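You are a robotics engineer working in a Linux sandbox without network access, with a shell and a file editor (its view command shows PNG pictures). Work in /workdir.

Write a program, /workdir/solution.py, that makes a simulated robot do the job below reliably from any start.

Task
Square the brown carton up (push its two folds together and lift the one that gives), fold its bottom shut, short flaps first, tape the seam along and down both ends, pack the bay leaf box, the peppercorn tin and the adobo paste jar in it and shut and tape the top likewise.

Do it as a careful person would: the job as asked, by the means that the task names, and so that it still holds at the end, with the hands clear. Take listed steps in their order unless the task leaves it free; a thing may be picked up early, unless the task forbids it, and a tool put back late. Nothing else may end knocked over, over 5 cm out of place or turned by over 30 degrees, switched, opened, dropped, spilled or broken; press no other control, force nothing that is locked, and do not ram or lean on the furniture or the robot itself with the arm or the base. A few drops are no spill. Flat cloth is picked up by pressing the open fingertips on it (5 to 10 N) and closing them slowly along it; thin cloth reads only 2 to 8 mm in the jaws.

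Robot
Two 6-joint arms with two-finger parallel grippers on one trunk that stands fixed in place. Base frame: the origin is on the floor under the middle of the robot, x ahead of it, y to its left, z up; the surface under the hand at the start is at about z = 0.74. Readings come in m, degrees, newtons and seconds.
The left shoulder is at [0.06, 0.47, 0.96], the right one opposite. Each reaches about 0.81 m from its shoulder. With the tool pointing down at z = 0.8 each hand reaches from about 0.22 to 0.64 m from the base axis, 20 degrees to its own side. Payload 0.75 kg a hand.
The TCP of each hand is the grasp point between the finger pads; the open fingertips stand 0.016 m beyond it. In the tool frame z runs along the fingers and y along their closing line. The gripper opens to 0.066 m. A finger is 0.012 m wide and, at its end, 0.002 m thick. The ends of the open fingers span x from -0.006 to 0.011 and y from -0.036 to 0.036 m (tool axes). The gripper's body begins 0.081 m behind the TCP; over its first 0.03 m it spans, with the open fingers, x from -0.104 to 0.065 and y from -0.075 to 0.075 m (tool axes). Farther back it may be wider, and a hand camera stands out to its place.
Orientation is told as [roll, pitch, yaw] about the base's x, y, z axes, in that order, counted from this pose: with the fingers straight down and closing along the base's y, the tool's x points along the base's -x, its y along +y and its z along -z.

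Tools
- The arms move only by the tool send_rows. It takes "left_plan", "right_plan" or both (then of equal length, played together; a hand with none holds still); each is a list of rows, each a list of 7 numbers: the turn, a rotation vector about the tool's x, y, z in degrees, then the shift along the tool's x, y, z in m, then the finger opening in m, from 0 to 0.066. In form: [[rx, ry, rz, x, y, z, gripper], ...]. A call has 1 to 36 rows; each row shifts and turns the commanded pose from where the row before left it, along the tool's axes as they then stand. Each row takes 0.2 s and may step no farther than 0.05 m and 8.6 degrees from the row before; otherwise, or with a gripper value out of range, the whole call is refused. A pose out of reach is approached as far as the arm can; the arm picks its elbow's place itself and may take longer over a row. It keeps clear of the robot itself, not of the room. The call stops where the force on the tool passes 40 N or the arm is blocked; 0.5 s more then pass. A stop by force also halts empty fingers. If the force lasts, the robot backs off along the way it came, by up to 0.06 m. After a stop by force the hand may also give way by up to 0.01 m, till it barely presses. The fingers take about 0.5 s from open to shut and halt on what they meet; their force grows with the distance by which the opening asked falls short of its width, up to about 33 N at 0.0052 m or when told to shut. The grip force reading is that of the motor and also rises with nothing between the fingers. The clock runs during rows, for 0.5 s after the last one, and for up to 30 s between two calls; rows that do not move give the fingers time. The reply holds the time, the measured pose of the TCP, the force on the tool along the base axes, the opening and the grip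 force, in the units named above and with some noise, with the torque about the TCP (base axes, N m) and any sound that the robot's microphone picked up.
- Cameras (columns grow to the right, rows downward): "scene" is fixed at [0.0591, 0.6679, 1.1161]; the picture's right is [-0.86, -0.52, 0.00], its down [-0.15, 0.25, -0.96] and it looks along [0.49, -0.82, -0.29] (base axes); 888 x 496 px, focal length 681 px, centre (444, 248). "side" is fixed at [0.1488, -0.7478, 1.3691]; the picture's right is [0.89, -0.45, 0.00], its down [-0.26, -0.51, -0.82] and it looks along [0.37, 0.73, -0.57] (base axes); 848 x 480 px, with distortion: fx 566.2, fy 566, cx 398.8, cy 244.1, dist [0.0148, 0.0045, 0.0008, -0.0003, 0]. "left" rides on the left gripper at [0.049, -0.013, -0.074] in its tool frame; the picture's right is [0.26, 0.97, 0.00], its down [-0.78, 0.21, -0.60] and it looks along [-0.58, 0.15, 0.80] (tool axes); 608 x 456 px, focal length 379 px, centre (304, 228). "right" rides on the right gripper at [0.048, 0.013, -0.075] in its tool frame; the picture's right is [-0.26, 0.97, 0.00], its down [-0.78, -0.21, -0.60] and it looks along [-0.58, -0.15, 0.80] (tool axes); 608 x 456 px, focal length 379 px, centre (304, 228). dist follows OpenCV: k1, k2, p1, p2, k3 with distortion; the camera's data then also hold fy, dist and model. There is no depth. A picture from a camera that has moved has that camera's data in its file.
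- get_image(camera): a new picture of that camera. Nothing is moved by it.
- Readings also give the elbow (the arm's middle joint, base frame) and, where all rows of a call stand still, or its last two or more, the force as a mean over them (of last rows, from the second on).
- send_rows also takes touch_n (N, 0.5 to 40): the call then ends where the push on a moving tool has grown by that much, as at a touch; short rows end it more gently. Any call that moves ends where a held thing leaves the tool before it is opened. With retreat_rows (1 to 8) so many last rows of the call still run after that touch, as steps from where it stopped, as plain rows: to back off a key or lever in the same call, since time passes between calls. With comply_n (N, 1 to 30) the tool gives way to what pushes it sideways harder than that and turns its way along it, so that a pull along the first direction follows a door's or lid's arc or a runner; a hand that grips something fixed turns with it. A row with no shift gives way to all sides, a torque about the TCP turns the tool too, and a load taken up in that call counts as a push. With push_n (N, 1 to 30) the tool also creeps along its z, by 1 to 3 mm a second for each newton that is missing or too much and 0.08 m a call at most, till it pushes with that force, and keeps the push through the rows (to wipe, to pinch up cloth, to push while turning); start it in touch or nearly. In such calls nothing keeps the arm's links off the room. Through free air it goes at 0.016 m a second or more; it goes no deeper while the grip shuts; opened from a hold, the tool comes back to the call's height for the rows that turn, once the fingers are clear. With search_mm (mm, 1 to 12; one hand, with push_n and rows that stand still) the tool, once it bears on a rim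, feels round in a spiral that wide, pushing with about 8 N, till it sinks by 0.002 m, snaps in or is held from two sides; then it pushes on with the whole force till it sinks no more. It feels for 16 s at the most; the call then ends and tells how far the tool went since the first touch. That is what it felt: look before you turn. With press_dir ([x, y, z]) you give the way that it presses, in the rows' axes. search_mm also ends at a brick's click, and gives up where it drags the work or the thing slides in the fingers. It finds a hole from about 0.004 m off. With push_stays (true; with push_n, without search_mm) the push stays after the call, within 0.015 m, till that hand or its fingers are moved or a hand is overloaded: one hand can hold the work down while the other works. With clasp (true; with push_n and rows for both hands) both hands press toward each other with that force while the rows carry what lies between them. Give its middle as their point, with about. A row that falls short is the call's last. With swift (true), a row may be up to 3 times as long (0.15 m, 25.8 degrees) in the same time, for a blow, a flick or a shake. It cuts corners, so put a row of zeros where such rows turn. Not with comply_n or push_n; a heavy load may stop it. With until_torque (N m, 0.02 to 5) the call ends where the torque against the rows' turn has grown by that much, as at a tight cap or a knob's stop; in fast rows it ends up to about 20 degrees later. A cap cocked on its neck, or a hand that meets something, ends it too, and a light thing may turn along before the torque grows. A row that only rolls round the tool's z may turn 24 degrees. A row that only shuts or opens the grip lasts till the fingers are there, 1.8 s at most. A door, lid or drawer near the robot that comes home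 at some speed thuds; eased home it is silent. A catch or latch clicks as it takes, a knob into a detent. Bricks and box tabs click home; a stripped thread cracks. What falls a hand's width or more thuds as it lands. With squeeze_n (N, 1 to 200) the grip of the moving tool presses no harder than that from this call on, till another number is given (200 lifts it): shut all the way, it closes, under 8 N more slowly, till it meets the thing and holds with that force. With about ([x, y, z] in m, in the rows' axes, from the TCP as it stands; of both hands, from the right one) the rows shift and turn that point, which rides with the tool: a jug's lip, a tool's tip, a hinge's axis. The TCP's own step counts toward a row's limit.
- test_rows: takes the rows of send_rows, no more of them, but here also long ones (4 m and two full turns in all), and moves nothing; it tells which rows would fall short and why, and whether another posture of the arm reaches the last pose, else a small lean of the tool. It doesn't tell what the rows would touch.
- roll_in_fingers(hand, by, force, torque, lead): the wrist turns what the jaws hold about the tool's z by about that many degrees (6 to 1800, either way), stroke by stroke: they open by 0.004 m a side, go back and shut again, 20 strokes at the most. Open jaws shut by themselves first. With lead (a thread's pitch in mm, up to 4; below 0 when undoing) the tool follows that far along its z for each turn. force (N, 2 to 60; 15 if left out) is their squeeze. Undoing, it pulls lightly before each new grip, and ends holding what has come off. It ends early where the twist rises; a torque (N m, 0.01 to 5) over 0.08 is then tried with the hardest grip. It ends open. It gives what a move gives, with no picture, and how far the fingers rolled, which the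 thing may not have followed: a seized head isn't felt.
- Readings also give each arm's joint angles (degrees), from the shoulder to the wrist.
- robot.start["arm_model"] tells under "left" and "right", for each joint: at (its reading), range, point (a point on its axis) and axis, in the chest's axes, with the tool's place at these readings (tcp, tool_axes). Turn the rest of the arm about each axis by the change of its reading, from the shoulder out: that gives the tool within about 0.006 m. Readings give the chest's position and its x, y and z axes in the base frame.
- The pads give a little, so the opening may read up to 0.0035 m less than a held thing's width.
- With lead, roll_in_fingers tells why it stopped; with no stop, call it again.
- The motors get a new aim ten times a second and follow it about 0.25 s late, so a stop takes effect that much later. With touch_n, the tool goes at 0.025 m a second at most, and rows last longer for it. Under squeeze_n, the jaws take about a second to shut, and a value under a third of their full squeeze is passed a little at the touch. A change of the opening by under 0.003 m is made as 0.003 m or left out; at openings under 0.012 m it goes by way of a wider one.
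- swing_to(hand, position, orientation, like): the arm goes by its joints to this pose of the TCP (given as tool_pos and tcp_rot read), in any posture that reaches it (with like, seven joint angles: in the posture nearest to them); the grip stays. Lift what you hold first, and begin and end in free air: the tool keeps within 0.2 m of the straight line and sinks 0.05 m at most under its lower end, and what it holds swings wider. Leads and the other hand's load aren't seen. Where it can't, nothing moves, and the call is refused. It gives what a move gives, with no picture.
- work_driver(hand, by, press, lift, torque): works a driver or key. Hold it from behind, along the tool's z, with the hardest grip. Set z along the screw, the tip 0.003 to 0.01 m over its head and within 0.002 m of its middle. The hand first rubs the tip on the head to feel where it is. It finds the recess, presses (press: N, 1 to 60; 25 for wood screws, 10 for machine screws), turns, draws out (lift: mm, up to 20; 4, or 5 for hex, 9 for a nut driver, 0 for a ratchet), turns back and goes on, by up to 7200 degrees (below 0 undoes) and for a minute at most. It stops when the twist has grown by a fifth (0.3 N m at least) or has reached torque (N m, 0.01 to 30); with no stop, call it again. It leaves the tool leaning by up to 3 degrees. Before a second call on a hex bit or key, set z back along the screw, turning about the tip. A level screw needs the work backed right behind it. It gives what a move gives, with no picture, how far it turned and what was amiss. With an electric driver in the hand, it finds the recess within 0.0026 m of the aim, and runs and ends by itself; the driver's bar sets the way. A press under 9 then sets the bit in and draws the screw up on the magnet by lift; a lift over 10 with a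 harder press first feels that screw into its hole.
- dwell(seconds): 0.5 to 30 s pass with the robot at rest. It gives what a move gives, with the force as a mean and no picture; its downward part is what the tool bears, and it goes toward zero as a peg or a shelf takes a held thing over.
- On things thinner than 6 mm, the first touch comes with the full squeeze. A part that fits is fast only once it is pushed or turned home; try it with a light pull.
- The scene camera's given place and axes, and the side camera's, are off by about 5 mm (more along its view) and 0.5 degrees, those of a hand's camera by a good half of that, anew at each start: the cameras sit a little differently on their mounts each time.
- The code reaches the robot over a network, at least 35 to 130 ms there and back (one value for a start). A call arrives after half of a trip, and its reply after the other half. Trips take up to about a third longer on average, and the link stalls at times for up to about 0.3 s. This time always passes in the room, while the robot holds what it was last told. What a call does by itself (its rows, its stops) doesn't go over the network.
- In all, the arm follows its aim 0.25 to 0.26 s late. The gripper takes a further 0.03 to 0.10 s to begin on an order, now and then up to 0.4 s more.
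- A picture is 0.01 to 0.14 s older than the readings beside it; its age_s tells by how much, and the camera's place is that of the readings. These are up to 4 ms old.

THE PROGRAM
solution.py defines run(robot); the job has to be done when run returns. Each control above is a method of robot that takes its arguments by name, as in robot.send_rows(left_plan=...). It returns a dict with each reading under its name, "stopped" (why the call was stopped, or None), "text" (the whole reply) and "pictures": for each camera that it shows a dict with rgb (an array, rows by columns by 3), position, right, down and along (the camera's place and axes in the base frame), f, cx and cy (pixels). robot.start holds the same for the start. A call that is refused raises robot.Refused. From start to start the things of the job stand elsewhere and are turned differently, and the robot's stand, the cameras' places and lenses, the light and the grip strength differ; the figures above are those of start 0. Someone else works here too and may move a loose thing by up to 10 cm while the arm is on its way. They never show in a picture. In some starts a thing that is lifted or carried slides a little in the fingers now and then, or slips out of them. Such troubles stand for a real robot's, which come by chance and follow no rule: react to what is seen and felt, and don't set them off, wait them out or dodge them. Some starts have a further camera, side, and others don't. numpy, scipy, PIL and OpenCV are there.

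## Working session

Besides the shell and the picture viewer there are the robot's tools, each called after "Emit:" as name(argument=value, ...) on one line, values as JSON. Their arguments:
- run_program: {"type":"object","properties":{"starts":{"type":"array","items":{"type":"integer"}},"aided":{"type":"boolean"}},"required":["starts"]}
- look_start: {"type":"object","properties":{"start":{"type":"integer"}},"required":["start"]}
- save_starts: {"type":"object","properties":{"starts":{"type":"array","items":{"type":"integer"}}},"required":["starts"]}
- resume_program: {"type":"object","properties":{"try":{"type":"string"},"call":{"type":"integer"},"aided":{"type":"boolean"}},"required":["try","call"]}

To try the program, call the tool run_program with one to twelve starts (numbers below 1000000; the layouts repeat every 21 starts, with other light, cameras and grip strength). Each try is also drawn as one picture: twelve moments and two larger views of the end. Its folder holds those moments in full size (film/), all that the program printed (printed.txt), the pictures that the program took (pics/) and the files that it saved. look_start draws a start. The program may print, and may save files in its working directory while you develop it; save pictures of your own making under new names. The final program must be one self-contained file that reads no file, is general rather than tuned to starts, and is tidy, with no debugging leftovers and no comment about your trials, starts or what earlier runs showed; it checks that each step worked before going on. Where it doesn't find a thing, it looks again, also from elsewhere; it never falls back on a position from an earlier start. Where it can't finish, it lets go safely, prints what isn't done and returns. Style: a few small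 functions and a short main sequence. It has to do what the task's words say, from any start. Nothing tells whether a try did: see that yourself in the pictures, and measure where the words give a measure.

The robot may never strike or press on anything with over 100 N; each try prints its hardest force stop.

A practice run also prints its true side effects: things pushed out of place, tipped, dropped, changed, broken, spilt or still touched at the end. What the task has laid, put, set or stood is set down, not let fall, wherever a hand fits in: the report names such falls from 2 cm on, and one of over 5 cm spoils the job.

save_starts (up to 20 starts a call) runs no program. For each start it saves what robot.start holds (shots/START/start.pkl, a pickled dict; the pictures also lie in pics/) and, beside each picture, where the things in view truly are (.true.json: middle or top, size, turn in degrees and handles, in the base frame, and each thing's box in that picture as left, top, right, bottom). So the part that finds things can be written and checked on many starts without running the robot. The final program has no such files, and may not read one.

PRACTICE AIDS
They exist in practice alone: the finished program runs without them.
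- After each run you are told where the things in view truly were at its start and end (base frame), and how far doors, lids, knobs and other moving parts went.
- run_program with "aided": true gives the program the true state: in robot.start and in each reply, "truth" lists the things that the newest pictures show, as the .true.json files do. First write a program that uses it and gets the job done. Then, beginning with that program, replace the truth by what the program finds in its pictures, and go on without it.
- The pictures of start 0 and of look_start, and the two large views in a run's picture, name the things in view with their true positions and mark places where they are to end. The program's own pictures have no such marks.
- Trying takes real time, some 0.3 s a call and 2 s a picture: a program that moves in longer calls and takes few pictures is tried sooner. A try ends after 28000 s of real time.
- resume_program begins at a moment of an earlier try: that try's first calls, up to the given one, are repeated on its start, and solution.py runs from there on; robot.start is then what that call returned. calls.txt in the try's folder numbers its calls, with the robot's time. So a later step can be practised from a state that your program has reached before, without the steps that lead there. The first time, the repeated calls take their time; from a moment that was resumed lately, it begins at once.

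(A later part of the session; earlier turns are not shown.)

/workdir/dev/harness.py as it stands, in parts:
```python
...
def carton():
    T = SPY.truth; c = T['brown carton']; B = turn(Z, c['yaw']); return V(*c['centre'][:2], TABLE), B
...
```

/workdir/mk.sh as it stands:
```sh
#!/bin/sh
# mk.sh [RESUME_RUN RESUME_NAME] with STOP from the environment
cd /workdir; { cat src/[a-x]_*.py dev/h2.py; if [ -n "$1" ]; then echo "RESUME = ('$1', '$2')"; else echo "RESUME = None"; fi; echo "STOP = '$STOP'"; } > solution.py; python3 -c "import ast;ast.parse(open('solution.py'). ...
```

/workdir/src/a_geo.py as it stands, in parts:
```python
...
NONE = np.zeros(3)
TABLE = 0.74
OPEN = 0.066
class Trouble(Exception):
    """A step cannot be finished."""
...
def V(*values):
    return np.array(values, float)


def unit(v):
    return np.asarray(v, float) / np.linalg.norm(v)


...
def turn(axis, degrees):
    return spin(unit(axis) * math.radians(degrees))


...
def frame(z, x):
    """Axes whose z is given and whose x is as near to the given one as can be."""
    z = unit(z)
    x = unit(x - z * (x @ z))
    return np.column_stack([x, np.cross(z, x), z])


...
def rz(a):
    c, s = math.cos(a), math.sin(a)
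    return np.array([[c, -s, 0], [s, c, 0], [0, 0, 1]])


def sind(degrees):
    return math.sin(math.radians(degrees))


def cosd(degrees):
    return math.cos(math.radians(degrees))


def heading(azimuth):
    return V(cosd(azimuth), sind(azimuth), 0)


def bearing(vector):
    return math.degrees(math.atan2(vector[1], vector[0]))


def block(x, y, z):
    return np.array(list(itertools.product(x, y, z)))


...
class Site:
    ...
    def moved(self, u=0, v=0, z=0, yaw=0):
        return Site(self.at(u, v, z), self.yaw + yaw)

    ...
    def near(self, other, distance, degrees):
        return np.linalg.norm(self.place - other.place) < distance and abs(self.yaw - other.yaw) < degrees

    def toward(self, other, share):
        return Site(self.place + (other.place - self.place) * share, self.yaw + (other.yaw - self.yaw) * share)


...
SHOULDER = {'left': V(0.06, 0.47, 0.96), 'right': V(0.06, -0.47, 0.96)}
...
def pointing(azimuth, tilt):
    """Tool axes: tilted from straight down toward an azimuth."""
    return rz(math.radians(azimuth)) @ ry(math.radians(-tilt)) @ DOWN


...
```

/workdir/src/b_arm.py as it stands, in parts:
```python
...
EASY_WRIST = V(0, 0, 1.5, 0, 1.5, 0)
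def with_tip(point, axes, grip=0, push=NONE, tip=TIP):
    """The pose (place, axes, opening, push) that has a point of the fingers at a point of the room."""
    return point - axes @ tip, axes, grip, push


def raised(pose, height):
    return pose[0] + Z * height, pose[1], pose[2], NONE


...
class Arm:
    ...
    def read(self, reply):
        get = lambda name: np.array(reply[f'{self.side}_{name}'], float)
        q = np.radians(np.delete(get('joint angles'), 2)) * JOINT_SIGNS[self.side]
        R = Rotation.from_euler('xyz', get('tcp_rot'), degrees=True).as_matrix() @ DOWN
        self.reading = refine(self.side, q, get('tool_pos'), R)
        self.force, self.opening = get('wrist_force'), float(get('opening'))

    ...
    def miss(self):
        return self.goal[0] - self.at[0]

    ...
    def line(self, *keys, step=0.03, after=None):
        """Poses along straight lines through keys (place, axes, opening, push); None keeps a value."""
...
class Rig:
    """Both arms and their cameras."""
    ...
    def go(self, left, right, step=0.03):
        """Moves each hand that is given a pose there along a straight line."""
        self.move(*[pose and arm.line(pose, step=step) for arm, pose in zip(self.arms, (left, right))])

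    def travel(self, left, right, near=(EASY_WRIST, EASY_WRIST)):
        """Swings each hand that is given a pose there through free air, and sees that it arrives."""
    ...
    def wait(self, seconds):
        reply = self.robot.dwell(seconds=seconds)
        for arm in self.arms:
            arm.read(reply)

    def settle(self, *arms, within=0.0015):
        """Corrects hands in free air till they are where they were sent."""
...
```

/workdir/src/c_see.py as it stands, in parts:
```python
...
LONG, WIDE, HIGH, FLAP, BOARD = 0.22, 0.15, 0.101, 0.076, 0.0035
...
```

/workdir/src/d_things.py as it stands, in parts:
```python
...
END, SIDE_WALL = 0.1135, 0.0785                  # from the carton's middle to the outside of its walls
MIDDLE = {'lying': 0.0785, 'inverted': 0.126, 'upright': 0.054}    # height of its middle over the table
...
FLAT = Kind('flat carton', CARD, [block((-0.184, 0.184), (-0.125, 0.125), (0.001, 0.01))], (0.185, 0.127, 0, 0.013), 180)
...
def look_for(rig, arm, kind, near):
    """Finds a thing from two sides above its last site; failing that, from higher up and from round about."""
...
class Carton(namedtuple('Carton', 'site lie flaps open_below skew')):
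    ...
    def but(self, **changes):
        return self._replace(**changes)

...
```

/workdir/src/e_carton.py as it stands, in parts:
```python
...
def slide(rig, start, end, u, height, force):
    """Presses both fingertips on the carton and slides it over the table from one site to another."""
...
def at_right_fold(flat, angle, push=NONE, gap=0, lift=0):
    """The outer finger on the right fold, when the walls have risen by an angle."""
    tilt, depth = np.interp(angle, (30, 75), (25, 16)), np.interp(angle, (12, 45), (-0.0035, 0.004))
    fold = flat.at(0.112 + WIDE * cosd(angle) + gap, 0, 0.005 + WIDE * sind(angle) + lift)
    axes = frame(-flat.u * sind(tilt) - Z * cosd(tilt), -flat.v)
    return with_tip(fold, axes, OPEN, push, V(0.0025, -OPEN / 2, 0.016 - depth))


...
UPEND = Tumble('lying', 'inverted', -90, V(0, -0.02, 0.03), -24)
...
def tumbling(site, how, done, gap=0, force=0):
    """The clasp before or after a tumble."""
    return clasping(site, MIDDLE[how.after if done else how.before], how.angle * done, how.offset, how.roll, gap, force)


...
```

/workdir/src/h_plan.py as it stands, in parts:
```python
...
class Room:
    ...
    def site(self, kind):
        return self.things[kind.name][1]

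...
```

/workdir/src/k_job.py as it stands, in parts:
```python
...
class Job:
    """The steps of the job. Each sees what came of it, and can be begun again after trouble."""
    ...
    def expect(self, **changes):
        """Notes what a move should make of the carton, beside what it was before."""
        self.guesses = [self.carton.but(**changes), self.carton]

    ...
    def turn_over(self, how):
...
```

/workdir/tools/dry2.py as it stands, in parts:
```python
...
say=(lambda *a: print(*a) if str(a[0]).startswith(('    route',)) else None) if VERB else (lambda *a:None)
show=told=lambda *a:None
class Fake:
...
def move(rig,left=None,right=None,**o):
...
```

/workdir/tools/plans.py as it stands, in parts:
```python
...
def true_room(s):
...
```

```bash
cd /workdir; grep -v "^      saw \(tape\|tray\|bay\|pepp\|adobo\)" runs/067_start44/log.txt | sed -n '/\[155\] free/,$p' | sed -e 's/ o0//g; s/ b [-0-9/]* t [-0-9/]* \([0-9]\)/ \1/' | cut -c1-170 | head -24; grep -l "steer\|spin" runs/0[3-6]*_start10/log.txt 2>/dev/null | tr '\n' ' '; grep -n "clasp\|turned" runs/06[1-4]*/log.txt runs/05[4-9]*/log.txt | sed -e 's/ o0//g; s/ b [-0-9/]* t [-0-9/]* \([0-9]\)/ \1/; s/_start10.log.txt//' | cut -c1-130 | head -30
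```

```text
[155] free t=266 l:e-3/1/-5 F10/-7/-4 r:e-4/5/0 F6/-2/-6 o54 w 90.3 443/-184/866 -95/90
      saw carton [ 0.522 -0.189] -95.2 err [3 1] -0.1   w 90.3 | inv/-98/-0.5/2/2/0/1 0.92 67.0k | lyi/-96/-0.1/-0/-5/-21/0 0.45 52.8k
      saw carton [ 0.522 -0.189] -95.0 err [3 1] 0.1   w 90.3 | inv/-98/-0.4/2/1/0/1 0.92 66.9k | lyi/-96/4.8/-6/-0/-1/0 0.36 50.1k
CHECKPOINT upend 162
[169] clasp t=290 l:e2/3/3 F-0/9/2 r:e5/-3/-1 F-8/-8/3 w 90.3 443/-182/866 -95/90
[170] turned t=294 l:e-20/-11/4 F9/-9/-6 r:e-0/11/2 F9/-2/-5 w 59.5 355/-178/866 -72/90
      saw carton [ 0.438 -0.193] -73.1 err [3 1] -0.0   w 66.2 | inv/-98/23.6/3/2/-1/1 0.91 60.9k | inv/-95/23.4/3/2/-1/1 0.92 60.9k
[183] clasp t=315 l:e-6/-7/5 F-6/8/1 r:e-6/16/-0 F7/-1/-5 w 61.2 358/-209/866 -46/90
[184] turned t=317 l:e-20/-15/5 F-7/7/3 r:e-4/10/0 F10/-2/-6 w 59.1 330/-188/866 -60/90
      saw carton [ 0.415 -0.188] -61.3 err [3 1] 0.0   w 65.3 | inv/-98/23.3/3/1/1/1 0.87 70.9k | inv/-73/23.3/3/1/1/1 0.88 70.8k
[197] clasp t=339 l:e-2/-3/1 F-3/8/1 r:e-8/17/-0 F10/-2/-4 w 61.4 348/-213/866 -34/90
[198] turned t=342 l:e-25/-15/3 F-7/7/3 r:e-3/10/1 F9/-1/-4 w 58.2 320/-195/866 -53/90
      saw carton [ 0.403 -0.189] -54.8 err [3 0] 0.6   w 65.0 | inv/-98/23.6/3/1/1/1 0.92 75.9k | inv/-61/23.6/3/1/1/1 0.92 75.9k
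[211] clasp t=363 l:e6/1/0 F-4/7/2 r:e-6/16/2 F9/-1/-4 w 62.2 340/-220/866 -30/90
[212] turned t=367 l:e-23/-17/2 F-7/6/3 r:e-4/11/2 F9/-1/-5 w 66.1 349/-235/866 -30/90
      saw carton [ 0.413 -0.19 ] -30.3 err [ 2 -1] 0.2   w 66.1 | inv/-98/17.7/-1/2/-1/-1 0.15 59.0k | inv/-55/23.9/1/4/2/0 0.88 85.2k
TROUBLE the carton could not be moved to its place @ ['tape_end', 'shut', 'bring']
      saw carton [ 0.414 -0.191] -30.0 err [ 3 -1] 0.5   w 66.1 | inv/-30/24.4/-1/3/1/-0 0.84 84.0k
[231] clasp t=398 l:e18/8/1 F-2/7/1 r:e-13/16/-2 F13/0/-4 w 56.4 366/-249/866 -2/90
[232] turned t=403 l:e-23/-14/3 F-7/7/3 r:e-10/10/1 F10/-2/-6 w 59.3 311/-196/866 -53/90
      saw carton [ 0.396 -0.187] -55.0 err [2 1] 0.3   w 65.7 | inv/-98/23.0/3/2/1/0 0.93 78.0k | inv/-30/23.0/3/2/1/0 0.92 78.0k
[245] clasp t=424 l:e3/-0/2 F-4/8/1 r:e-6/17/-1 F8/-1/-5 w 62.4 334/-219/866 -29/90
[246] turned t=427 l:e-23/-15/3 F-6/7/3 r:e-3/11/2 F9/0/-6 w 58.1 315/-197/866 -51/90
      saw carton [ 0.404 -0.186] -55.2 err [3 1] 0.5   w 66.2 | inv/-98/22.4/3/2/1/0 0.90 76.6k | inv/-55/22.4/3/2/1/1 0.90 76.6k
runs/056_start10/log.txt runs/057_start10/log.txt runs/058_start10/log.txt runs/059_start10/log.txt runs/061_start10/log.txt runs/062_start10/log.txt runs/063_start10/log.txt runs/061:1:[214] clasp t=375 l:e-3/-2/-1 F-11/13/4 r:e2/-3/-2 F13/-1/1 w 89.4 335/-184/866 -99/90
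runs/061:2:[215] turned t=381 l:e-2/-2/1 F-6/15/4 r:e5/-4/1 F10/-7/-5 w 89.4 423/-109/869 175/91
runs/062:1:[213] clasp t=375 l:e3/0/-0 F-2/12/2 r:e2/-1/1 F-4/-8/-3 w 89.5 338/-183/866 -100/90
runs/062:2:[214] turned t=378 l:e-1/-1/-0 F-4/14/5 r:e0/-4/-1 F4/-7/-4 w 89.5 350/-139/866 -128/90
runs/062:5:[227] clasp t=394 l:e-2/-2/-1 F-9/16/6 r:e2/-2/-0 F21/-4/-5 w 89.4 350/-139/866 -128/90
runs/062:6:[228] turned t=400 l:e-3/-1/-1 F-5/15/5 r:e2/-6/0 F4/-7/-6 w 89.4 456/-126/866 144/90
runs/062:9:[241] clasp t=417 l:e-1/-1/-0 F-10/13/4 r:e2/-2/-1 F17/-4/-6 w 89.4 457/-126/866 144/90
runs/062:10:[242] turned t=422 l:e-2/-0/-1 F-7/14/4 r:e4/-2/2 F8/-9/-5 w 89.4 489/-192/866 85/90
runs/063:1:[213] clasp t=375 l:e3/0/-1 F-1/11/2 r:e3/-1/3 F-4/-7/-2 w 89.5 338/-183/866 -100/90
runs/063:2:[214] turned t=378 l:e-1/-1/-0 F-4/13/5 r:e0/-3/-1 F4/-7/-4 w 89.5 350/-138/866 -128/90
runs/063:5:[226] clasp t=394 l:e2/1/-1 F-11/15/4 r:e3/-3/-1 F20/-4/-4 w 89.4 351/-139/866 -128/90
runs/063:6:[227] turned t=400 l:e1/0/-1 F-5/14/4 r:e4/-4/1 F6/-6/-4 w 89.4 456/-122/866 143/90
runs/063:9:[240] clasp t=418 l:e-2/-2/-1 F-8/10/4 r:e2/-1/-1 F11/-5/-4 w 89.4 457/-122/866 143/90
runs/063:10:[241] turned t=423 l:e-1/-1/-1 F-5/14/4 r:e5/-2/1 F8/-8/-5 w 89.4 491/-192/867 85/90
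runs/063:34:[303] clasp t=520 l:e0/-1/0 F-8/15/4 r:e2/-0/-3 F-5/-7/4 o54 w 89.4 492/-191/866 84/90
runs/063:35:[304] turned t=526 l:e-2/0/-1 F13/-2/-6 r:e-0/2/-2 F7/-8/-7 o54 w 89.4 404/-182/986 81/179
runs/063:43:[318] clasp t=548 l:e-4/-4/4 F1/8/1 r:e9/-5/10 F0/-12/11 o54 w 89.4 404/-183/895 81/180
runs/063:44:[319] turned t=555 l:e-1/1/1 F13/-2/-7 r:e2/1/4 F7/-9/-6 o54 w 89.4 321/-164/932 78/123
runs/054:11:[64] clasp t=133 l:e2/-2/-1 F-6/13/3 r:e1/0/-2 F-3/-9/3 o54 w 89.3 400/-102/742 -94/0
runs/054:12:[65] turned t=139 l:e1/-1/-3 F-9/17/2 r:e0/1/-1 F-8/-6/4 o54 w 90.2 333/-172/906 -98/89
runs/058:1:[214] clasp t=375 l:e23/10/0 F-6/10/3 r:e-3/2/-2 F11/2/-3 w 89.4 354/-150/866 -133/90
runs/058:2:[215] turned t=381 l:e-9/-8/2 F-6/10/4 r:e-2/3/1 F10/-0/-0 w 89.4 427/-112/866 157/90
runs/058:5:[226] clasp t=394 l:e18/6/-2 F-3/5/4 r:e-4/8/-0 F12/1/-4 w 89.4 432/-149/866 133/90
runs/058:6:[227] turned t=400 l:e-10/-10/1 F-5/9/4 r:e-3/5/1 F10/-2/0 w 89.4 444/-204/866 66/90
runs/059:1:[214] clasp t=375 l:e-3/-1/-2 F-7/9/3 r:e2/-2/-0 F12/-2/1 w 89.4 336/-181/866 -100/90
runs/059:2:[215] turned t=381 l:e-6/-4/-1 F-5/14/4 r:e3/-2/0 F10/-3/0 w 89.5 422/-109/868 158/90
runs/059:5:[227] clasp t=395 l:e6/1/-2 F-4/8/4 r:e-1/3/1 F14/-1/-5 w 89.5 422/-150/866 137/90
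runs/059:6:[228] turned t=400 l:e-7/-6/-4 F-5/12/4 r:e2/0/2 F9/-3/-1 w 89.5 452/-204/869 68/91
```

```bash
cd /workdir; cp -r src old/src_067; cat tools/ed.py; cat > dev/x1.py <<'EOF'
START = int(os.getcwd().split('start')[-1]) if 'start' in os.getcwd() else 0
VAR = START // 21 % 3            # left finger at the fold
CL = START // 63 % 4             # left finger in the clasp
def at_left_fold(flat, gap=0, height=-0.001, tilt=25, push=NONE):
    if VAR == 2:
        tilt = 40
        return with_tip(flat.at(-0.114 - gap, 0, height), frame(flat.u * sind(tilt) - Z * cosd(tilt), -flat.v), 0, push, V(0.0025, 0.002, 0.016))
    if VAR == 1: tilt = max(tilt, 32)
    axes = frame(flat.u * sind(tilt) - Z * cosd(tilt), -flat.u)
    return with_tip(flat.at(-0.12 - gap, 0, height), axes, 0, push, V(0.007, 0, 0.016))
def squeezing(flat, angle, lift=0, force=18):
    force = np.interp(angle, (10, 20, 45, 90), (force, 12, 6, 4))
    push = force * unit(flat.axes @ V(LONG + WIDE * cosd(angle), 0, WIDE * sind(angle)))
    return (at_left_fold(flat, tilt=np.interp(angle, (30, 75), (25, 38)), push=flat.u * (push @ flat.u) - Z * np.interp(angle, (15, 30), (5, 1))),
            at_right_fold(flat, angle, -push, lift=np.interp(angle, (15, 60), (lift, -0.003))))
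def clasping(site, height, angle, offset, roll, gap=0, force=0):
    axes = site.axes @ turn(X, angle)
    middle = site.at(0, 0, height) + axes @ offset
    tilt, x = ((12, -site.v), (21, -Z), (12, -Z), (4, -site.v))[CL]
    left = frame(site.u * cosd(tilt) - Z * sind(tilt), x)
    right = axes @ turn(X, roll) @ frame(-X * cosd(10) - Z * sind(10), -Z)
    return (with_tip(middle - site.u * (END + gap), left, 0, site.u * force, V(0.002, 0, 0.0165)),
            with_tip(middle + site.u * (END + gap), right, 0.054, -site.u * force, V(0.004, 0, 0.0165)))
def tip_of(arm, tip): return arm.at[0] + arm.at[1] @ tip
RTIP = V(0.0025, -OPEN / 2, 0.016)
def friction(job):
    rig, flat = job.rig, job.carton.site; right = rig.right
    hold = lambda f: with_tip(flat.at(-0.085, 0, 0.007), pointing(-55, 40), 0, -Z * f)
    rig.travel(raised(hold(0), 0.08), None); rig.go(hold(0), None, 0.01); rig.go(hold(9), None)
    spot = flat.at(0.13, 0, 0.0115); az = bearing(spot - SHOULDER['right']); t = heading(az + 90)
    for name, tilt, roll, grip in [('0', 0, 0, 0), ('0open', 0, 0, OPEN)] + [(f'-x{a}', a, 0, 0) for a in (12, 21, 32)] + [(f'y{a}', a, 90, 0) for a in (6, 12, 21, 35)] + [(f'+x{a}', -a, 0, 0) for a in (12, 25)]:
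        R = pointing(az, tilt) @ rz(math.radians(roll)); pts = block((-0.002, 0.007), (-0.002, 0.002), [0.016]); tip = pts[(pts @ R.T)[:, 2].argmin()]
        at = lambda s, z, f=0: with_tip(spot + t * s + Z * z, R, grip, -Z * f, tip)
        try:
            rig.travel(None, at(-0.02, 0.03)); rig.move(right=right.line(at(-0.02, 0.004), at(-0.02, 0), at(-0.02, 0, 7), step=0.01)); f0 = right.force @ t
            rig.go(None, at(0.025, 0, 7), 0.005)
            say('  MU', name, 'Ft %.1f (%.1f) lag %.1f z %.1f Fz %.0f' % (-right.force @ t, -f0, right.miss() @ t * 1000, -right.miss()[2] * 1000, right.force[2]), SPY.truth['brown carton']['centre'])
            rig.go(None, (*right.at, grip, NONE)); rig.go(None, raised(right.pose, 0.03))
        except Trouble as e: say('  MU', name, e); rig.go(None, raised(right.pose, 0.03))
    rig.go(raised(hold(0), 0.1), raised(right.pose, 0.1))
def seat(rig, flat, first):
    left, right = rig.arms
    rig.travel(at_left_fold(flat, 0.01, 0.09), at_right_fold(flat, first, gap=0.015, lift=0.09))
    rig.go(at_left_fold(flat, 0.008, 0.012), at_right_fold(flat, first, gap=0.015, lift=0.01), 0.02)
    rig.settle(left, right)
    rig.go(at_left_fold(flat, 0.008, push=-5 * Z), at_right_fold(flat, first, -4 * Z, gap=0.015, lift=-0.009), 0.004)
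    table = tip_of(right, RTIP)[2] - 0.00085
    say('  TOUCH right %.1f left %.1f' % ((table - TABLE) * 1000, -left.miss()[2] * 1000 - 1))
    return table
def probe(rig, flat, table, h, back=True):
    left, right = rig.arms; lift = table - TABLE + h - 0.0082
    rig.go(None, at_right_fold(flat, 0, gap=0.012, lift=lift), 0.005)
    rig.settle(right, within=0.0007)
    flat = flat.moved(u=-0.008)
    rig.go(None, at_right_fold(flat, 0, lift=lift), 0.005)
    z = tip_of(right, RTIP)[2] - table
    rig.go(*squeezing(flat, 0, lift, 14)); z1 = tip_of(right, RTIP)[2] - table; zl = -left.miss()[2] - 0.001; out = []
    for force in (14, 21):
        rig.move(*zip(*[squeezing(flat, a, lift, force) for a in ((3, 6, 8, 10) if force == 14 else (10, 10))]))
        d = np.linalg.norm(tip_of(right, RTIP) - tip_of(left, V(0, 0, 0.016)))
        out += ['F%d w %.1f d %.1f' % (force, SPY.truth['left wall']['now'], d * 1000)]
        if SPY.truth['left wall']['now'] > 5: break
    say('  PROBE V%d h %.1f z %.1f %.1f zl %.1f' % (VAR, h * 1000, z * 1000, z1 * 1000, zl * 1000), *out)
    opened = SPY.truth['left wall']['now'] > 5
    if back or not opened:
        rig.move(*zip(*[squeezing(flat, a, lift, f) for a, f in ((10, 9), (7, 6), (4, 3), (2, 0))]))
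        rig.go(None, at_right_fold(flat, 0, gap=0.02, lift=lift), 0.006)
    return opened, lift
def square(rig, flat, first, last):
    left, right = rig.arms
    table = seat(rig, flat, first)
    if START % 2: 
        for h in (0.005, 0.0115, 0.0065, 0.01, 0.0083): probe(rig, flat, table, h)
    for h in (0.0087, 0.0075, 0.01, 0.0087):
        opened, lift = probe(rig, flat, table, h, False)
        if opened: break
    else: raise RuntimeError('never opened')
    flat = flat.moved(u=-0.008)
    for angles in (range(12, 31, 2), range(33, 85, 3)):
        rig.move(*zip(*[squeezing(flat, angle, lift) for angle in angles]))
        show('arc')
    pressing = lambda angle: at_right_fold(flat, angle, lift=-0.004, push=(
        -Z * np.interp(angle, (85, 95, 105, 120), (10, 7, 4, 2.5)) - flat.u * np.interp(angle, (85, 105), (2, 0))))
    rig.go(None, pressing(84))
    show('press')
    rig.move(left=left.line(at_left_fold(flat, 0.02, 0.008, 38), at_left_fold(flat, 0.07, 0.07, 38), at_left_fold(flat, 0.15, 0.16, 38)))
    rig.move(right=[pressing(angle) for angle in np.linspace(87, last, 18)])
    rig.wait(6)
    show('over')
    rig.move(right=[at_right_fold(flat, angle, lift=0.002) for angle in np.linspace(last - 3, 90, 16)])
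    rig.move(right=right.line(at_right_fold(flat, 90, gap=0.004, lift=0.01), at_right_fold(flat, 90, gap=0.02, lift=0.07), step=0.012))
    show('free')
def tumble(rig, start, end, how):
    rig.travel(*[raised(pose, 0.1) for pose in tumbling(start, how, False, 0.06)], (EASY_WRIST, V(0, 0, 1.5, 1.5, 1.5, 0)))
    rig.go(*tumbling(start, how, False, 0.02))
    rig.settle(*rig.arms)
    rig.go(*tumbling(start, how, False), 0.007)
    rig.go(*tumbling(start, how, False, 0, 10))
    show(f'clasp C{CL}')
    path = [(start, height, 0) for height in np.linspace(MIDDLE[how.before], 0.17, 10)[1:]]
    path += [(start.toward(end, t), 0.17, how.angle * t) for t in np.linspace(0, 1, 19)[1:]]
    for a, b in ((0, 3), (3, 9), (9, 15), (15, 21), (21, 27)):
        rig.move(*zip(*[clasping(*stage, how.offset, how.roll, 0, 10) for stage in path[a:b]]))
        T = SPY.truth; show('turned %d %s' % (b, [(1000 * (tip_of(arm, V(0.003, 0, 0.016)) - T[arm.side + ' wall']['centre']) @ start.axes @ turn(X, path[b - 1][2])).round().astype(int).tolist() for arm in rig.arms]))
    rig.go(*tumbling(end, how, True, 0, 10), 0.007)
    show('down')
    rig.go(*tumbling(end, how, True))
    rig.go(*tumbling(end, how, True, 0.02), 0.007)
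    rig.go(*[raised(pose, 0.1) for pose in tumbling(end, how, True, 0.06)])
    show('free')
def place_flat(self):
    for tries in range(4):
        flat = look_for(self.rig, self.rig.right, FLAT, self.carton.site.moved(u=0.075)).moved(u=-0.075)
        self.carton = self.carton.but(site=flat, skew=90)
        if flat.near(self.squaring, 0.014 + 0.004 * tries, 6 + tries): return
        self.expect(site=self.squaring); slide(self.rig, flat, self.squaring, 0.075, 0.0125, 9); self.carton = self.guesses[0]
    raise Trouble('the flat carton could not be moved to its place')
Job.place_flat = place_flat
Job.insist = lambda self, step: step()
def steps_of(job):
    return [('survey', job.survey), ('plan', job.make_room), ('place', job.place_flat), ('mu', lambda: START % 2 or friction(job)), ('square', job.square_up), ('upend', lambda: job.turn_over(UPEND))]
EOF
cat dry; sed -n 1,200p tools/dry2.py | cut -c1-220 | head -90
```

```text
def sub(f,a,b,n=1):
    f='/workdir/'+f; s=open(f).read(); assert a in s,(f,a); open(f,'w').write(s.replace(a,b) if n==0 else s.replace(a,b,n))
def between(f,a,b,new):
    f='/workdir/'+f; s=open(f).read(); i=s.index(a); j=s.index(b,i) if b else len(s); open(f,'w').write(s[:i]+new+s[j:])
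#!/bin/sh
cd /workdir; python3 tools/dry2.py "range(0,21,2)" $1 > /tmp/d0.txt 2>&1 & python3 tools/dry2.py "range(1,21,2)" $1 > /tmp/d1.txt 2>&1; wait; cat /tmp/d0.txt /tmp/d1.txt | cut -c1-600
# kinematic dry run of the whole job with vision stubbed: unreachable poses, tight spans, near misses of swings
import sys,os,pickle,types,traceback
exec(open('/workdir/tools/plans.py').read().split("if __name__=='__main__':\n  for")[0])
os.makedirs('/tmp/dry',exist_ok=True); os.chdir('/tmp/dry')
VERB=len(sys.argv)>2; NOTES=[]
say=(lambda *a: print(*a) if str(a[0]).startswith(('    route',)) else None) if VERB else (lambda *a:None)
show=told=lambda *a:None
class Fake:
    Refused=Exception
    def __init__(s): s.start=pickle.load(open('/workdir/shots/0/start.pkl','rb')); s.t=0; s.n=0
    def rep(s):
        r=dict(s.start,stopped=None,text='',t=s.t,pictures={},heard='rip'); s.n+=1
        for a in rig.arms:
            p,R=forward(a.side,a.target); h=a.side
            r[h+'_tool_pos']=p; r[h+'_tcp_rot']=Rotation.from_matrix(R@DOWN).as_euler('xyz',degrees=True); r[h+'_joint angles']=np.insert(np.degrees(a.target*JOINT_SIGNS[h]),2,0); r[h+'_opening']=a.grip or (0.05 if STEP.
        return r
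    def send_rows(s,**kw): s.t+=0.5+0.2*len(kw.get('left_plan') or kw['right_plan']); return s.rep()
    def dwell(s,seconds): return s.rep()
Rig.look=lambda s,a: types.SimpleNamespace(arm=a)
def calibrate(rig):
    park(rig, rig.left); view_from(rig, rig.right, (0.3, -.24, 1.17), V(.42,-.24,TABLE), 90)
    for arm in (rig.right, rig.left):
        for eye, roll in CALIBRATION_VIEWS[arm.side]: view_from(rig, arm, eye, FLAT0.at(.07,0), roll)
        park(rig, arm)
    return FLAT0,[]
def find(views,kind,middle,size):
    if kind is FLAT: return job.carton.site.moved(u=.075)
    return job.room.site(kind) if kind.name in job.room.things else ROOM.site(kind)
refit=lambda views,kind,rough: rough
bare_depth=lambda v,m: ROOM.back
fit_carton=lambda views,g:(1 if g is job.guesses[0] else 0,1,g)
tape_gaps=lambda *a:[0,0]
oldmove=Rig.move
def move(rig,left=None,right=None,**o):
    fr=sys._getframe(1); travel=fr.f_code.co_name=='travel'
    while fr.f_code.co_name in('travel','go','one','send','view_from','park','follow','settle','hover_over'): fr=fr.f_back
    where=f'{STEP}:{fr.f_code.co_name}:{fr.f_lineno}'; clouds=[]
    for a,path in ((rig.left,left),(rig.right,right)):
        if not path: clouds.append([a.goal[0]+np.vstack([HAND_POINTS,*finger_points(a.grip)])@a.goal[1].T]); continue
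        q=a.target; Q=[q]; W=[]; C=[]
        for k in path:
            q1=inverse(a.side,k[0],k[1],q)
            if q1 is None: print('   unreachable',where,a.side,k[0],'span',np.linalg.norm(k[0]-k[1][:,2]*HAND-SHOULDER[a.side]).round(3)); break
            q=q1; Q.append(q); W.append(k[0]-k[1][:,2]*HAND); C.append(k[0]+np.vstack([HAND_POINTS,*finger_points(k[2])])@k[1].T)
        clouds.append(C)
        if not W: continue
        Q=np.degrees(Q); W=np.array(W); span=np.linalg.norm(W-SHOULDER[a.side],axis=1); n=[]
        if span.max()>.583: n.append('span %.3f'%span.max())
        if span.min()<.19: n.append('span %.3f'%span.min())
        if W[:,0].min()<.135 and W[W[:,0].argmin(),2]<1.03: n.append('wrist %s'%W[W[:,0].argmin()].round(2))
        if np.abs(np.diff(Q,axis=0)).max()>15: n.append('jump %.0f'%np.abs(np.diff(Q,axis=0)).max())
        if not travel and np.abs(Q[:,4]).min()<12: n.append('j5 %.0f'%np.abs(Q[:,4]).min())
        if hasattr(job,'carton'):
            r=Room(0,0); r.things={k:v for k,v in job.room.things.items() if k!='carton' and not (k=='tape gun' and 'gun' in fr.f_code.co_name) and not(STEP.startswith('pack') and fr.f_code.co_name in('pick','put_down','
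            if travel and job.carton.skew<45:
                top={'lying':.157,'inverted':.177,'upright':.105}[job.carton.lie]+(0 if job.carton.lie=='lying' or job.carton.flaps==SHUT else .076)
                r.note(BOX._replace(hull=(END,.127 if job.carton.lie=='lying' else SIDE_WALL,0,top)),job.carton.site)
            for k,v in r.things.items():
                one=Room(0,0); one.things={k:v}; g=one.gap(np.vstack(C))
                if g<(.015 if travel else .006): n.append('%s %.0f'%(k,g*1000))
        if n: NOTES.append(f'{where} {a.side[0]} '+' '.join(n))
    if all(clouds):
        g=min(np.linalg.norm(clouds[0][min(i,len(clouds[0])-1)][::3,None]-clouds[1][min(i,len(clouds[1])-1)][::3],axis=2).min() for i in range(0,max(map(len,clouds)),2))
        if g<(.012 if 'near_flap' in where else .03): NOTES.append(f'{where} hands %.0f'%(g*1000))
    return oldmove(rig,left,right,**o)
Rig.move=move
seen=set(); H=open('/workdir/dev/h2.py').read(); exec(H[H.index('def steps_of'):H.index('def run(robot)')])
for s in eval(sys.argv[1]):
    ROOM,FLAT0=true_room(s); robot=Fake(); rig=Rig(robot); job=Job(rig); NOTES.clear()
    todo=steps_of(job)
    try:
        for STEP,f in todo: f()
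    except Exception as e: print('FAILED',STEP,[l.strip()[-45:] for l in traceback.format_exc().split('\n') if 'File' in l][-3:],e)
    new=[n for n in dict.fromkeys(NOTES) if n not in seen]; seen|=set(new)
    print('#',s,'t %.0f calls %d'%(robot.t,robot.n),'; '.join(new))
```

```bash
cd /workdir; cat > tools/dryx.py <<'EOF'
# dry run of an experiment file: dryx.py file start...
import sys
X_FILE,STARTS=sys.argv[1],sys.argv[2:]; sys.argv=sys.argv[:1]+['[]']
exec(open('/workdir/tools/dry2.py').read())
import collections
SPY=types.SimpleNamespace(truth=collections.defaultdict(lambda:dict(now=9,centre=[0,0,0])))
for st in STARTS:
    os.makedirs(f'/tmp/dry/start{st}',exist_ok=True); os.chdir(f'/tmp/dry/start{st}'); exec(open(X_FILE).read())
    ROOM,FLAT0=true_room(int(st)%21); robot=Fake(); rig=Rig(robot); job=Job(rig); NOTES.clear()
    try:
        for STEP,f in steps_of(job): f()
    except Exception as e: print('FAILED',STEP,[l.strip()[-45:] for l in traceback.format_exc().split('\n') if 'File' in l][-3:],e)
    print('#',st,'t %.0f calls %d'%(robot.t,robot.n),'; '.join(dict.fromkeys(NOTES))[:400])
EOF
python3 tools/dryx.py /workdir/dev/x1.py 65 195 263 283 147 107 > /tmp/d0.txt 2>&1 & python3 tools/dryx.py /workdir/dev/x1.py 187 241 130 300 74 232 2>&1; wait; cat /tmp/d0.txt
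```

```text
# 187 t 211 calls 96 
# 241 t 237 calls 113 
# 130 t 290 calls 141 mu:friction:29 l j5 7; mu:friction:35 r j5 9; mu:friction:36 r j5 8; mu:friction:38 r j5 9; mu:friction:35 r j5 5; mu:friction:36 r j5 10; mu:friction:38 r j5 11; mu:friction:38 r jump 20 j5 5; mu:friction:35 r j5 8; mu:friction:38 r j5 8; mu:friction:35 r j5 11; mu:friction:40 l j5 7
# 300 t 266 calls 141 mu:friction:29 l j5 6; mu:friction:35 r j5 9; mu:friction:36 r j5 9; mu:friction:38 r j5 10; mu:friction:35 r j5 4; mu:friction:36 r j5 10; mu:friction:38 r jump 24 j5 4; mu:friction:36 r j5 8; mu:friction:38 r j5 9; mu:friction:35 r j5 10; mu:friction:40 l j5 6
# 74 t 257 calls 125 mu:friction:29 l j5 6; mu:friction:35 r j5 9; mu:friction:36 r j5 8; mu:friction:38 r j5 9; mu:friction:35 r j5 5; mu:friction:36 r j5 10; mu:friction:38 r j5 10; mu:friction:38 r jump 20 j5 5; mu:friction:35 r j5 8; mu:friction:38 r j5 8; mu:friction:35 r j5 11; mu:friction:38 r j5 11; mu:friction:40 l j5 6
# 232 t 256 calls 125 mu:friction:29 l j5 9; mu:friction:35 r j5 7; mu:friction:36 r j5 7; mu:friction:38 r j5 7; mu:friction:35 r j5 6; mu:friction:38 r jump 15 j5 6; mu:friction:36 r j5 6; mu:friction:38 r j5 6; mu:friction:40 l j5 9
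# 65 t 217 calls 112 
# 195 t 213 calls 112 
# 263 t 203 calls 96 
# 283 t 237 calls 113 
# 147 t 222 calls 112 
# 107 t 216 calls 112 
```

```bash
cd /workdir; sed -i "s/for a in (12, 21, 32)\]/for a in (12, 22)]/; s/for a in (6, 12, 21, 35)\]/for a in (6, 12, -21, -32)]/; s/pointing(-55, 40), 0, -Z \* f/pointing(-90, 33), 0, -Z * f/" dev/x1.py; python3 tools/dryx.py /workdir/dev/x1.py 130 300 & python3 tools/dryx.py /workdir/dev/x1.py 74 232; wait; STOP= ./mk.sh; cat dev/x1.py >> solution.py
```

```text
# 74 t 248 calls 120 mu:friction:35 r j5 7; mu:friction:36 r j5 7; mu:friction:38 r j5 7
# 232 t 246 calls 120 mu:friction:35 r j5 5; mu:friction:36 r j5 5; mu:friction:38 r j5 6
# 130 t 281 calls 136 mu:friction:35 r j5 7; mu:friction:36 r j5 7; mu:friction:38 r j5 7
# 300 t 257 calls 136 mu:friction:35 r j5 8; mu:friction:36 r j5 8; mu:friction:38 r j5 8
```

Emit:
run_program(starts=[65,195,263,283,147,107,187,241,130,300,74,232], aided=true)

```text
start 65: the program ran to its end; ended at 279 s after 184 calls; force stops 0; side effects: none; picture: runs/068_start65/film.png
truly, at the start (base frame, m): brown carton middle [0.492, -0.137, 0.742], turned -90.0 degrees; bay leaf box middle [0.56, 0.326, 0.762], turned -39.0 degrees; brown carton inside top [0.447, -0.137, 0.818], turned -90.0 degrees; peppercorn tin middle [0.505, 0.267, 0.764], turned -43.0 degrees; adobo paste jar middle [0.45, 0.209, 0.764], turned -43.0 degrees; brown carton left bottom flap middle [0.407, -0.102, 0.748], turned to 0.0 degrees (shut 90.0, open 0.0); brown carton front bottom flap middle [0.403, -0.137, 0.742], turned to 0.0 degrees (shut 90.0, open 0.0); brown carton left wall middle [0.492, -0.102, 0.748], turned to 2.0 degrees (shut 90.0, open 0.0); brown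 carton back bottom flap middle [0.403, -0.287, 0.751], turned to 0.0 degrees (shut 90.0, open 0.0); brown carton right bottom flap middle [0.407, -0.322, 0.744], turned to -0.0 degrees (shut 90.0, open 0.0); brown carton back wall middle [0.492, -0.287, 0.751], turned to 178.0 degrees (shut 90.0, open 0.0); brown carton left top flap middle [0.577, -0.102, 0.748], turned to 0.0 degrees (shut 90.0, open 0.0); brown carton front top flap middle [0.581, -0.137, 0.742], turned to 0.0 degrees (shut 90.0, open 0.0); brown carton right wall middle [0.492, -0.322, 0.744], turned to 2.0 degrees (shut 90.0, open 0.0); pink tray middle [0.505, 0.267, 0.747], turned -43.0 degrees; brown carton back top flap middle [0.58, -0.287, 0.751], turned to 0.0 degrees (shut 90.0, open 0.0)
truly, at the end (base frame, m): brown carton middle [0.439, 0.009, 0.742], turned -105.0 degrees; bay leaf box middle [0.56, 0.326, 0.762], turned -39.0 degrees; brown carton inside top [0.396, 0.02, 0.818], turned -105.0 degrees; peppercorn tin middle [0.505, 0.267, 0.764], turned -43.0 degrees; adobo paste jar middle [0.45, 0.209, 0.764], turned -43.0 degrees; brown carton back wall middle [0.419, -0.066, 0.874], turned to 121.0 degrees (shut 90.0, open 0.0); brown carton back top flap middle [0.505, -0.088, 0.874], turned to 0.1 degrees (shut 90.0, open 0.0); brown carton back bottom flap middle [0.333, -0.043, 0.874], turned to 0.1 degrees (shut 90.0, open 0.0); brown carton left bottom flap middle [0.375, 0.101, 0.809], turned to 0.0 degrees (shut 90.0, open 0.0); brown carton right wall middle [0.401, -0.137, 0.807], turned to 59.0 degrees (shut 90.0, open 0.0); brown carton left wall middle [0.457, 0.079, 0.809], turned to 59.0 degrees (shut 90.0, open 0.0); brown carton right top flap middle [0.483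, -0.158, 0.807], turned to -0.0 degrees (shut 90.0, open 0.0); brown carton right bottom flap middle [0.319, -0.115, 0.807], turned to -0.0 degrees (shut 90.0, open 0.0); brown carton left top flap middle [0.539, 0.058, 0.809], turned to 0.0 degrees (shut 90.0, open 0.0); brown carton front bottom flap middle [0.353, 0.031, 0.742], turned to 0.0 degrees (shut 90.0, open 0.0)
truly, parts that move: brown carton left bottom flap turns from 90 (shut) to 0 (open) degrees: 0 at the start, 0 to 0 on the way, 0 at the end; brown carton front bottom flap turns from 90 (shut) to 0 (open) degrees: 0 at the start, 0 to 0 on the way, 0 at the end; brown carton left wall turns from 90 (shut) to 0 (open) degrees: 2 at the start, 2 to 135 on the way, 59 at the end; brown carton back bottom flap turns from 90 (shut) to 0 (open) degrees: 0 at the start, 0 to 0.1 on the way, 0.1 at the end; brown carton right bottom flap turns from 90 (shut) to 0 (open) degrees: -0 at the start, -0 to -0 on the way, -0 at the end; brown carton back wall turns from 90 (shut) to 0 (open) degrees: 178 at the start, 45 to 178 on the way, 121 at the end; brown carton left top flap turns from 90 (shut) to 0 (open) degrees: 0 at the start, 0 to 0 on the way, 0 at the end; brown carton front top flap turns from 90 (shut) to 0 (open) degrees: 0 at the start, 0 to 0 on the way, 0 at the end

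start 195: the program ran to its end; ended at 175 s after 112 calls; force stops 0; side effects: none; picture: runs/068_start195/film.png
truly, at the start (base frame, m): brown carton middle [0.397, -0.098, 0.742], turned -81.0 degrees; bay leaf box middle [0.381, 0.252, 0.762], turned 76.0 degrees; brown carton inside top [0.353, -0.105, 0.818], turned -81.0 degrees; peppercorn tin middle [0.457, 0.227, 0.764], turned 72.0 degrees; adobo paste jar middle [0.533, 0.201, 0.764], turned 72.0 degrees; brown carton left bottom flap middle [0.308, -0.077, 0.748], turned to 0.0 degrees (shut 90.0, open 0.0); brown carton front bottom flap middle [0.31, -0.112, 0.742], turned to 0.0 degrees (shut 90.0, open 0.0); brown carton left wall middle [0.392, -0.063, 0.748], turned to 2.0 degrees (shut 90.0, open 0.0); pink tray middle [0.457, 0.227, 0.747], turned 72.0 degrees; brown carton back bottom flap middle [0.334, -0.26, 0.751], turned to 0.0 degrees (shut 90.0, open 0.0); brown carton back wall middle [0.422, -0.245, 0.751], turned to 178.0 degrees (shut 90.0, open 0.0); brown carton left top flap middle [0.476, -0.049, 0.748], turned to 0.0 degrees (shut 90.0, open 0.0); brown carton front top flap middle [0.485, -0.083, 0.742], turned to 0.0 degrees (shut 90.0, open 0.0); brown carton back top flap middle [0.509, -0.231, 0.751], turned to 0.0 degrees (shut 90.0, open 0.0); leaflet middle [0.68, -0.208, 0.873], turned -92.0 degrees
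truly, at the end (base frame, m): brown carton middle [0.393, -0.101, 0.742], turned -85.0 degrees; bay leaf box middle [0.381, 0.252, 0.762], turned 76.0 degrees; brown carton inside top [0.348, -0.105, 0.818], turned -85.0 degrees; peppercorn tin middle [0.457, 0.227, 0.764], turned 72.0 degrees; adobo paste jar middle [0.533, 0.201, 0.764], turned 72.0 degrees; brown carton back wall middle [0.407, -0.25, 0.751], turned to 178.0 degrees (shut 90.0, open 0.0); brown carton back bottom flap middle [0.318, -0.258, 0.751], turned to 0.0 degrees (shut 90.0, open 0.0); brown carton back top flap middle [0.495, -0.242, 0.751], turned to 0.0 degrees (shut 90.0, open 0.0); brown carton left wall middle [0.389, -0.066, 0.748], turned to 2.0 degrees (shut 90.0, open 0.0); brown carton front bottom flap middle [0.304, -0.109, 0.742], turned to 0.0 degrees (shut 90.0, open 0.0); brown carton front top flap middle [0.481, -0.093, 0.742], turned to 0.0 degrees (shut 90.0, open 0.0); brown carton left bottom flap middle [0.305, -0.074, 0.748], turned to 0.0 degrees (shut 90.0, open 0.0); brown carton left top flap middle [0.474, -0.058, 0.748], turned to 0.0 degrees (shut 90.0, open 0.0); leaflet middle [0.68, -0.208, 0.873], turned -92.0 degrees; pink tray middle [0.457, 0.227, 0.747], turned 72.0 degrees
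truly, parts that move: brown carton left bottom flap turns from 90 (shut) to 0 (open) degrees: 0 at the start, 0 to 0 on the way, 0 at the end; brown carton front bottom flap turns from 90 (shut) to 0 (open) degrees: 0 at the start, 0 to 0 on the way, 0 at the end; brown carton left wall turns from 90 (shut) to 0 (open) degrees: 2 at the start, 2 to 2 on the way, 2 at the end; brown carton back bottom flap turns from 90 (shut) to 0 (open) degrees: 0 at the start, 0 to 0 on the way, 0 at the end; brown carton back wall turns from 90 (shut) to 0 (open) degrees: 178 at the start, 178 to 178 on the way, 178 at the end; brown carton left top flap turns from 90 (shut) to 0 (open) degrees: 0 at the start, 0 to 0 on the way, 0 at the end; brown carton front top flap turns from 90 (shut) to 0 (open) degrees: 0 at the start, 0 to 0 on the way, 0 at the end; brown carton back top flap turns from 90 (shut) to 0 (open) degrees: 0 at the start, 0 to 0 on the way, 0 at the end

start 263: the program ran to its end; ended at 156 s after 84 calls; force stops 0; side effects: none; picture: runs/068_start263/film.png
truly, at the start (base frame, m): brown carton middle [0.478, -0.206, 0.742], turned -101.0 degrees; bay leaf box middle [0.469, 0.128, 0.762], turned 79.0 degrees; brown carton inside top [0.434, -0.197, 0.818], turned -101.0 degrees; peppercorn tin middle [0.546, 0.107, 0.764], turned 75.0 degrees; adobo paste jar middle [0.623, 0.086, 0.764], turned 75.0 degrees; brown carton left bottom flap middle [0.402, -0.154, 0.748], turned to 0.0 degrees (shut 90.0, open 0.0); brown carton front bottom flap middle [0.391, -0.188, 0.742], turned to 0.0 degrees (shut 90.0, open 0.0); brown carton back bottom flap middle [0.361, -0.335, 0.751], turned to 0.0 degrees (shut 90.0, open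 0.0); brown carton left wall middle [0.485, -0.171, 0.748], turned to 2.0 degrees (shut 90.0, open 0.0); pink tray middle [0.546, 0.107, 0.747], turned 75.0 degrees; brown carton back wall middle [0.448, -0.353, 0.751], turned to 178.0 degrees (shut 90.0, open 0.0); brown carton left top flap middle [0.568, -0.188, 0.748], turned to 0.0 degrees (shut 90.0, open 0.0); brown carton front top flap middle [0.565, -0.223, 0.742], turned to 0.0 degrees (shut 90.0, open 0.0); brown carton back top flap middle [0.536, -0.37, 0.751], turned to 0.0 degrees (shut 90.0, open 0.0)
truly, at the end (base frame, m): brown carton middle [0.408, -0.114, 0.742], turned -92.0 degrees; bay leaf box middle [0.469, 0.128, 0.762], turned 79.0 degrees; brown carton inside top [0.363, -0.113, 0.818], turned -92.0 degrees; peppercorn tin middle [0.546, 0.107, 0.764], turned 75.0 degrees; adobo paste jar middle [0.623, 0.086, 0.764], turned 75.0 degrees; brown carton back wall middle [0.403, -0.264, 0.751], turned to 178.0 degrees (shut 90.0, open 0.0); brown carton left wall middle [0.409, -0.079, 0.748], turned to 2.0 degrees (shut 90.0, open 0.0); brown carton back bottom flap middle [0.314, -0.261, 0.751], turned to 0.0 degrees (shut 90.0, open 0.0); brown carton back top flap middle [0.491, -0.267, 0.751], turned to 0.0 degrees (shut 90.0, open 0.0); brown carton front bottom flap middle [0.319, -0.111, 0.742], turned to 0.1 degrees (shut 90.0, open 0.0); brown carton front top flap middle [0.496, -0.117, 0.742], turned to 0.0 degrees (shut 90.0, open 0.0); brown carton left bottom flap middle [0.324, -0.076, 0.748], turned to 0.0 degrees (shut 90.0, open 0.0); brown carton left top flap middle [0.494, -0.082, 0.748], turned to 0.0 degrees (shut 90.0, open 0.0); pink tray middle [0.546, 0.107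, 0.747], turned 75.0 degrees; leaflet middle [0.769, -0.306, 0.873], turned -84.0 degrees
truly, parts that move: brown carton left bottom flap turns from 90 (shut) to 0 (open) degrees: 0 at the start, 0 to 0 on the way, 0 at the end; brown carton front bottom flap turns from 90 (shut) to 0 (open) degrees: 0 at the start, 0 to 0.1 on the way, 0.1 at the end; brown carton back bottom flap turns from 90 (shut) to 0 (open) degrees: 0 at the start, 0 to 0 on the way, 0 at the end; brown carton left wall turns from 90 (shut) to 0 (open) degrees: 2 at the start, 2 to 2 on the way, 2 at the end; brown carton back wall turns from 90 (shut) to 0 (open) degrees: 178 at the start, 178 to 178 on the way, 178 at the end; brown carton left top flap turns from 90 (shut) to 0 (open) degrees: 0 at the start, 0 to 0 on the way, 0 at the end; brown carton front top flap turns from 90 (shut) to 0 (open) degrees: 0 at the start, 0 to 0 on the way, 0 at the end; brown carton back top flap turns from 90 (shut) to 0 (open) degrees: 0 at the start, 0 to 0 on the way, 0 at the end

start 283: the program ran to its end; ended at 265 s after 185 calls; force stops 0; side effects: parcel left is still touched; picture: runs/068_start283/film.png
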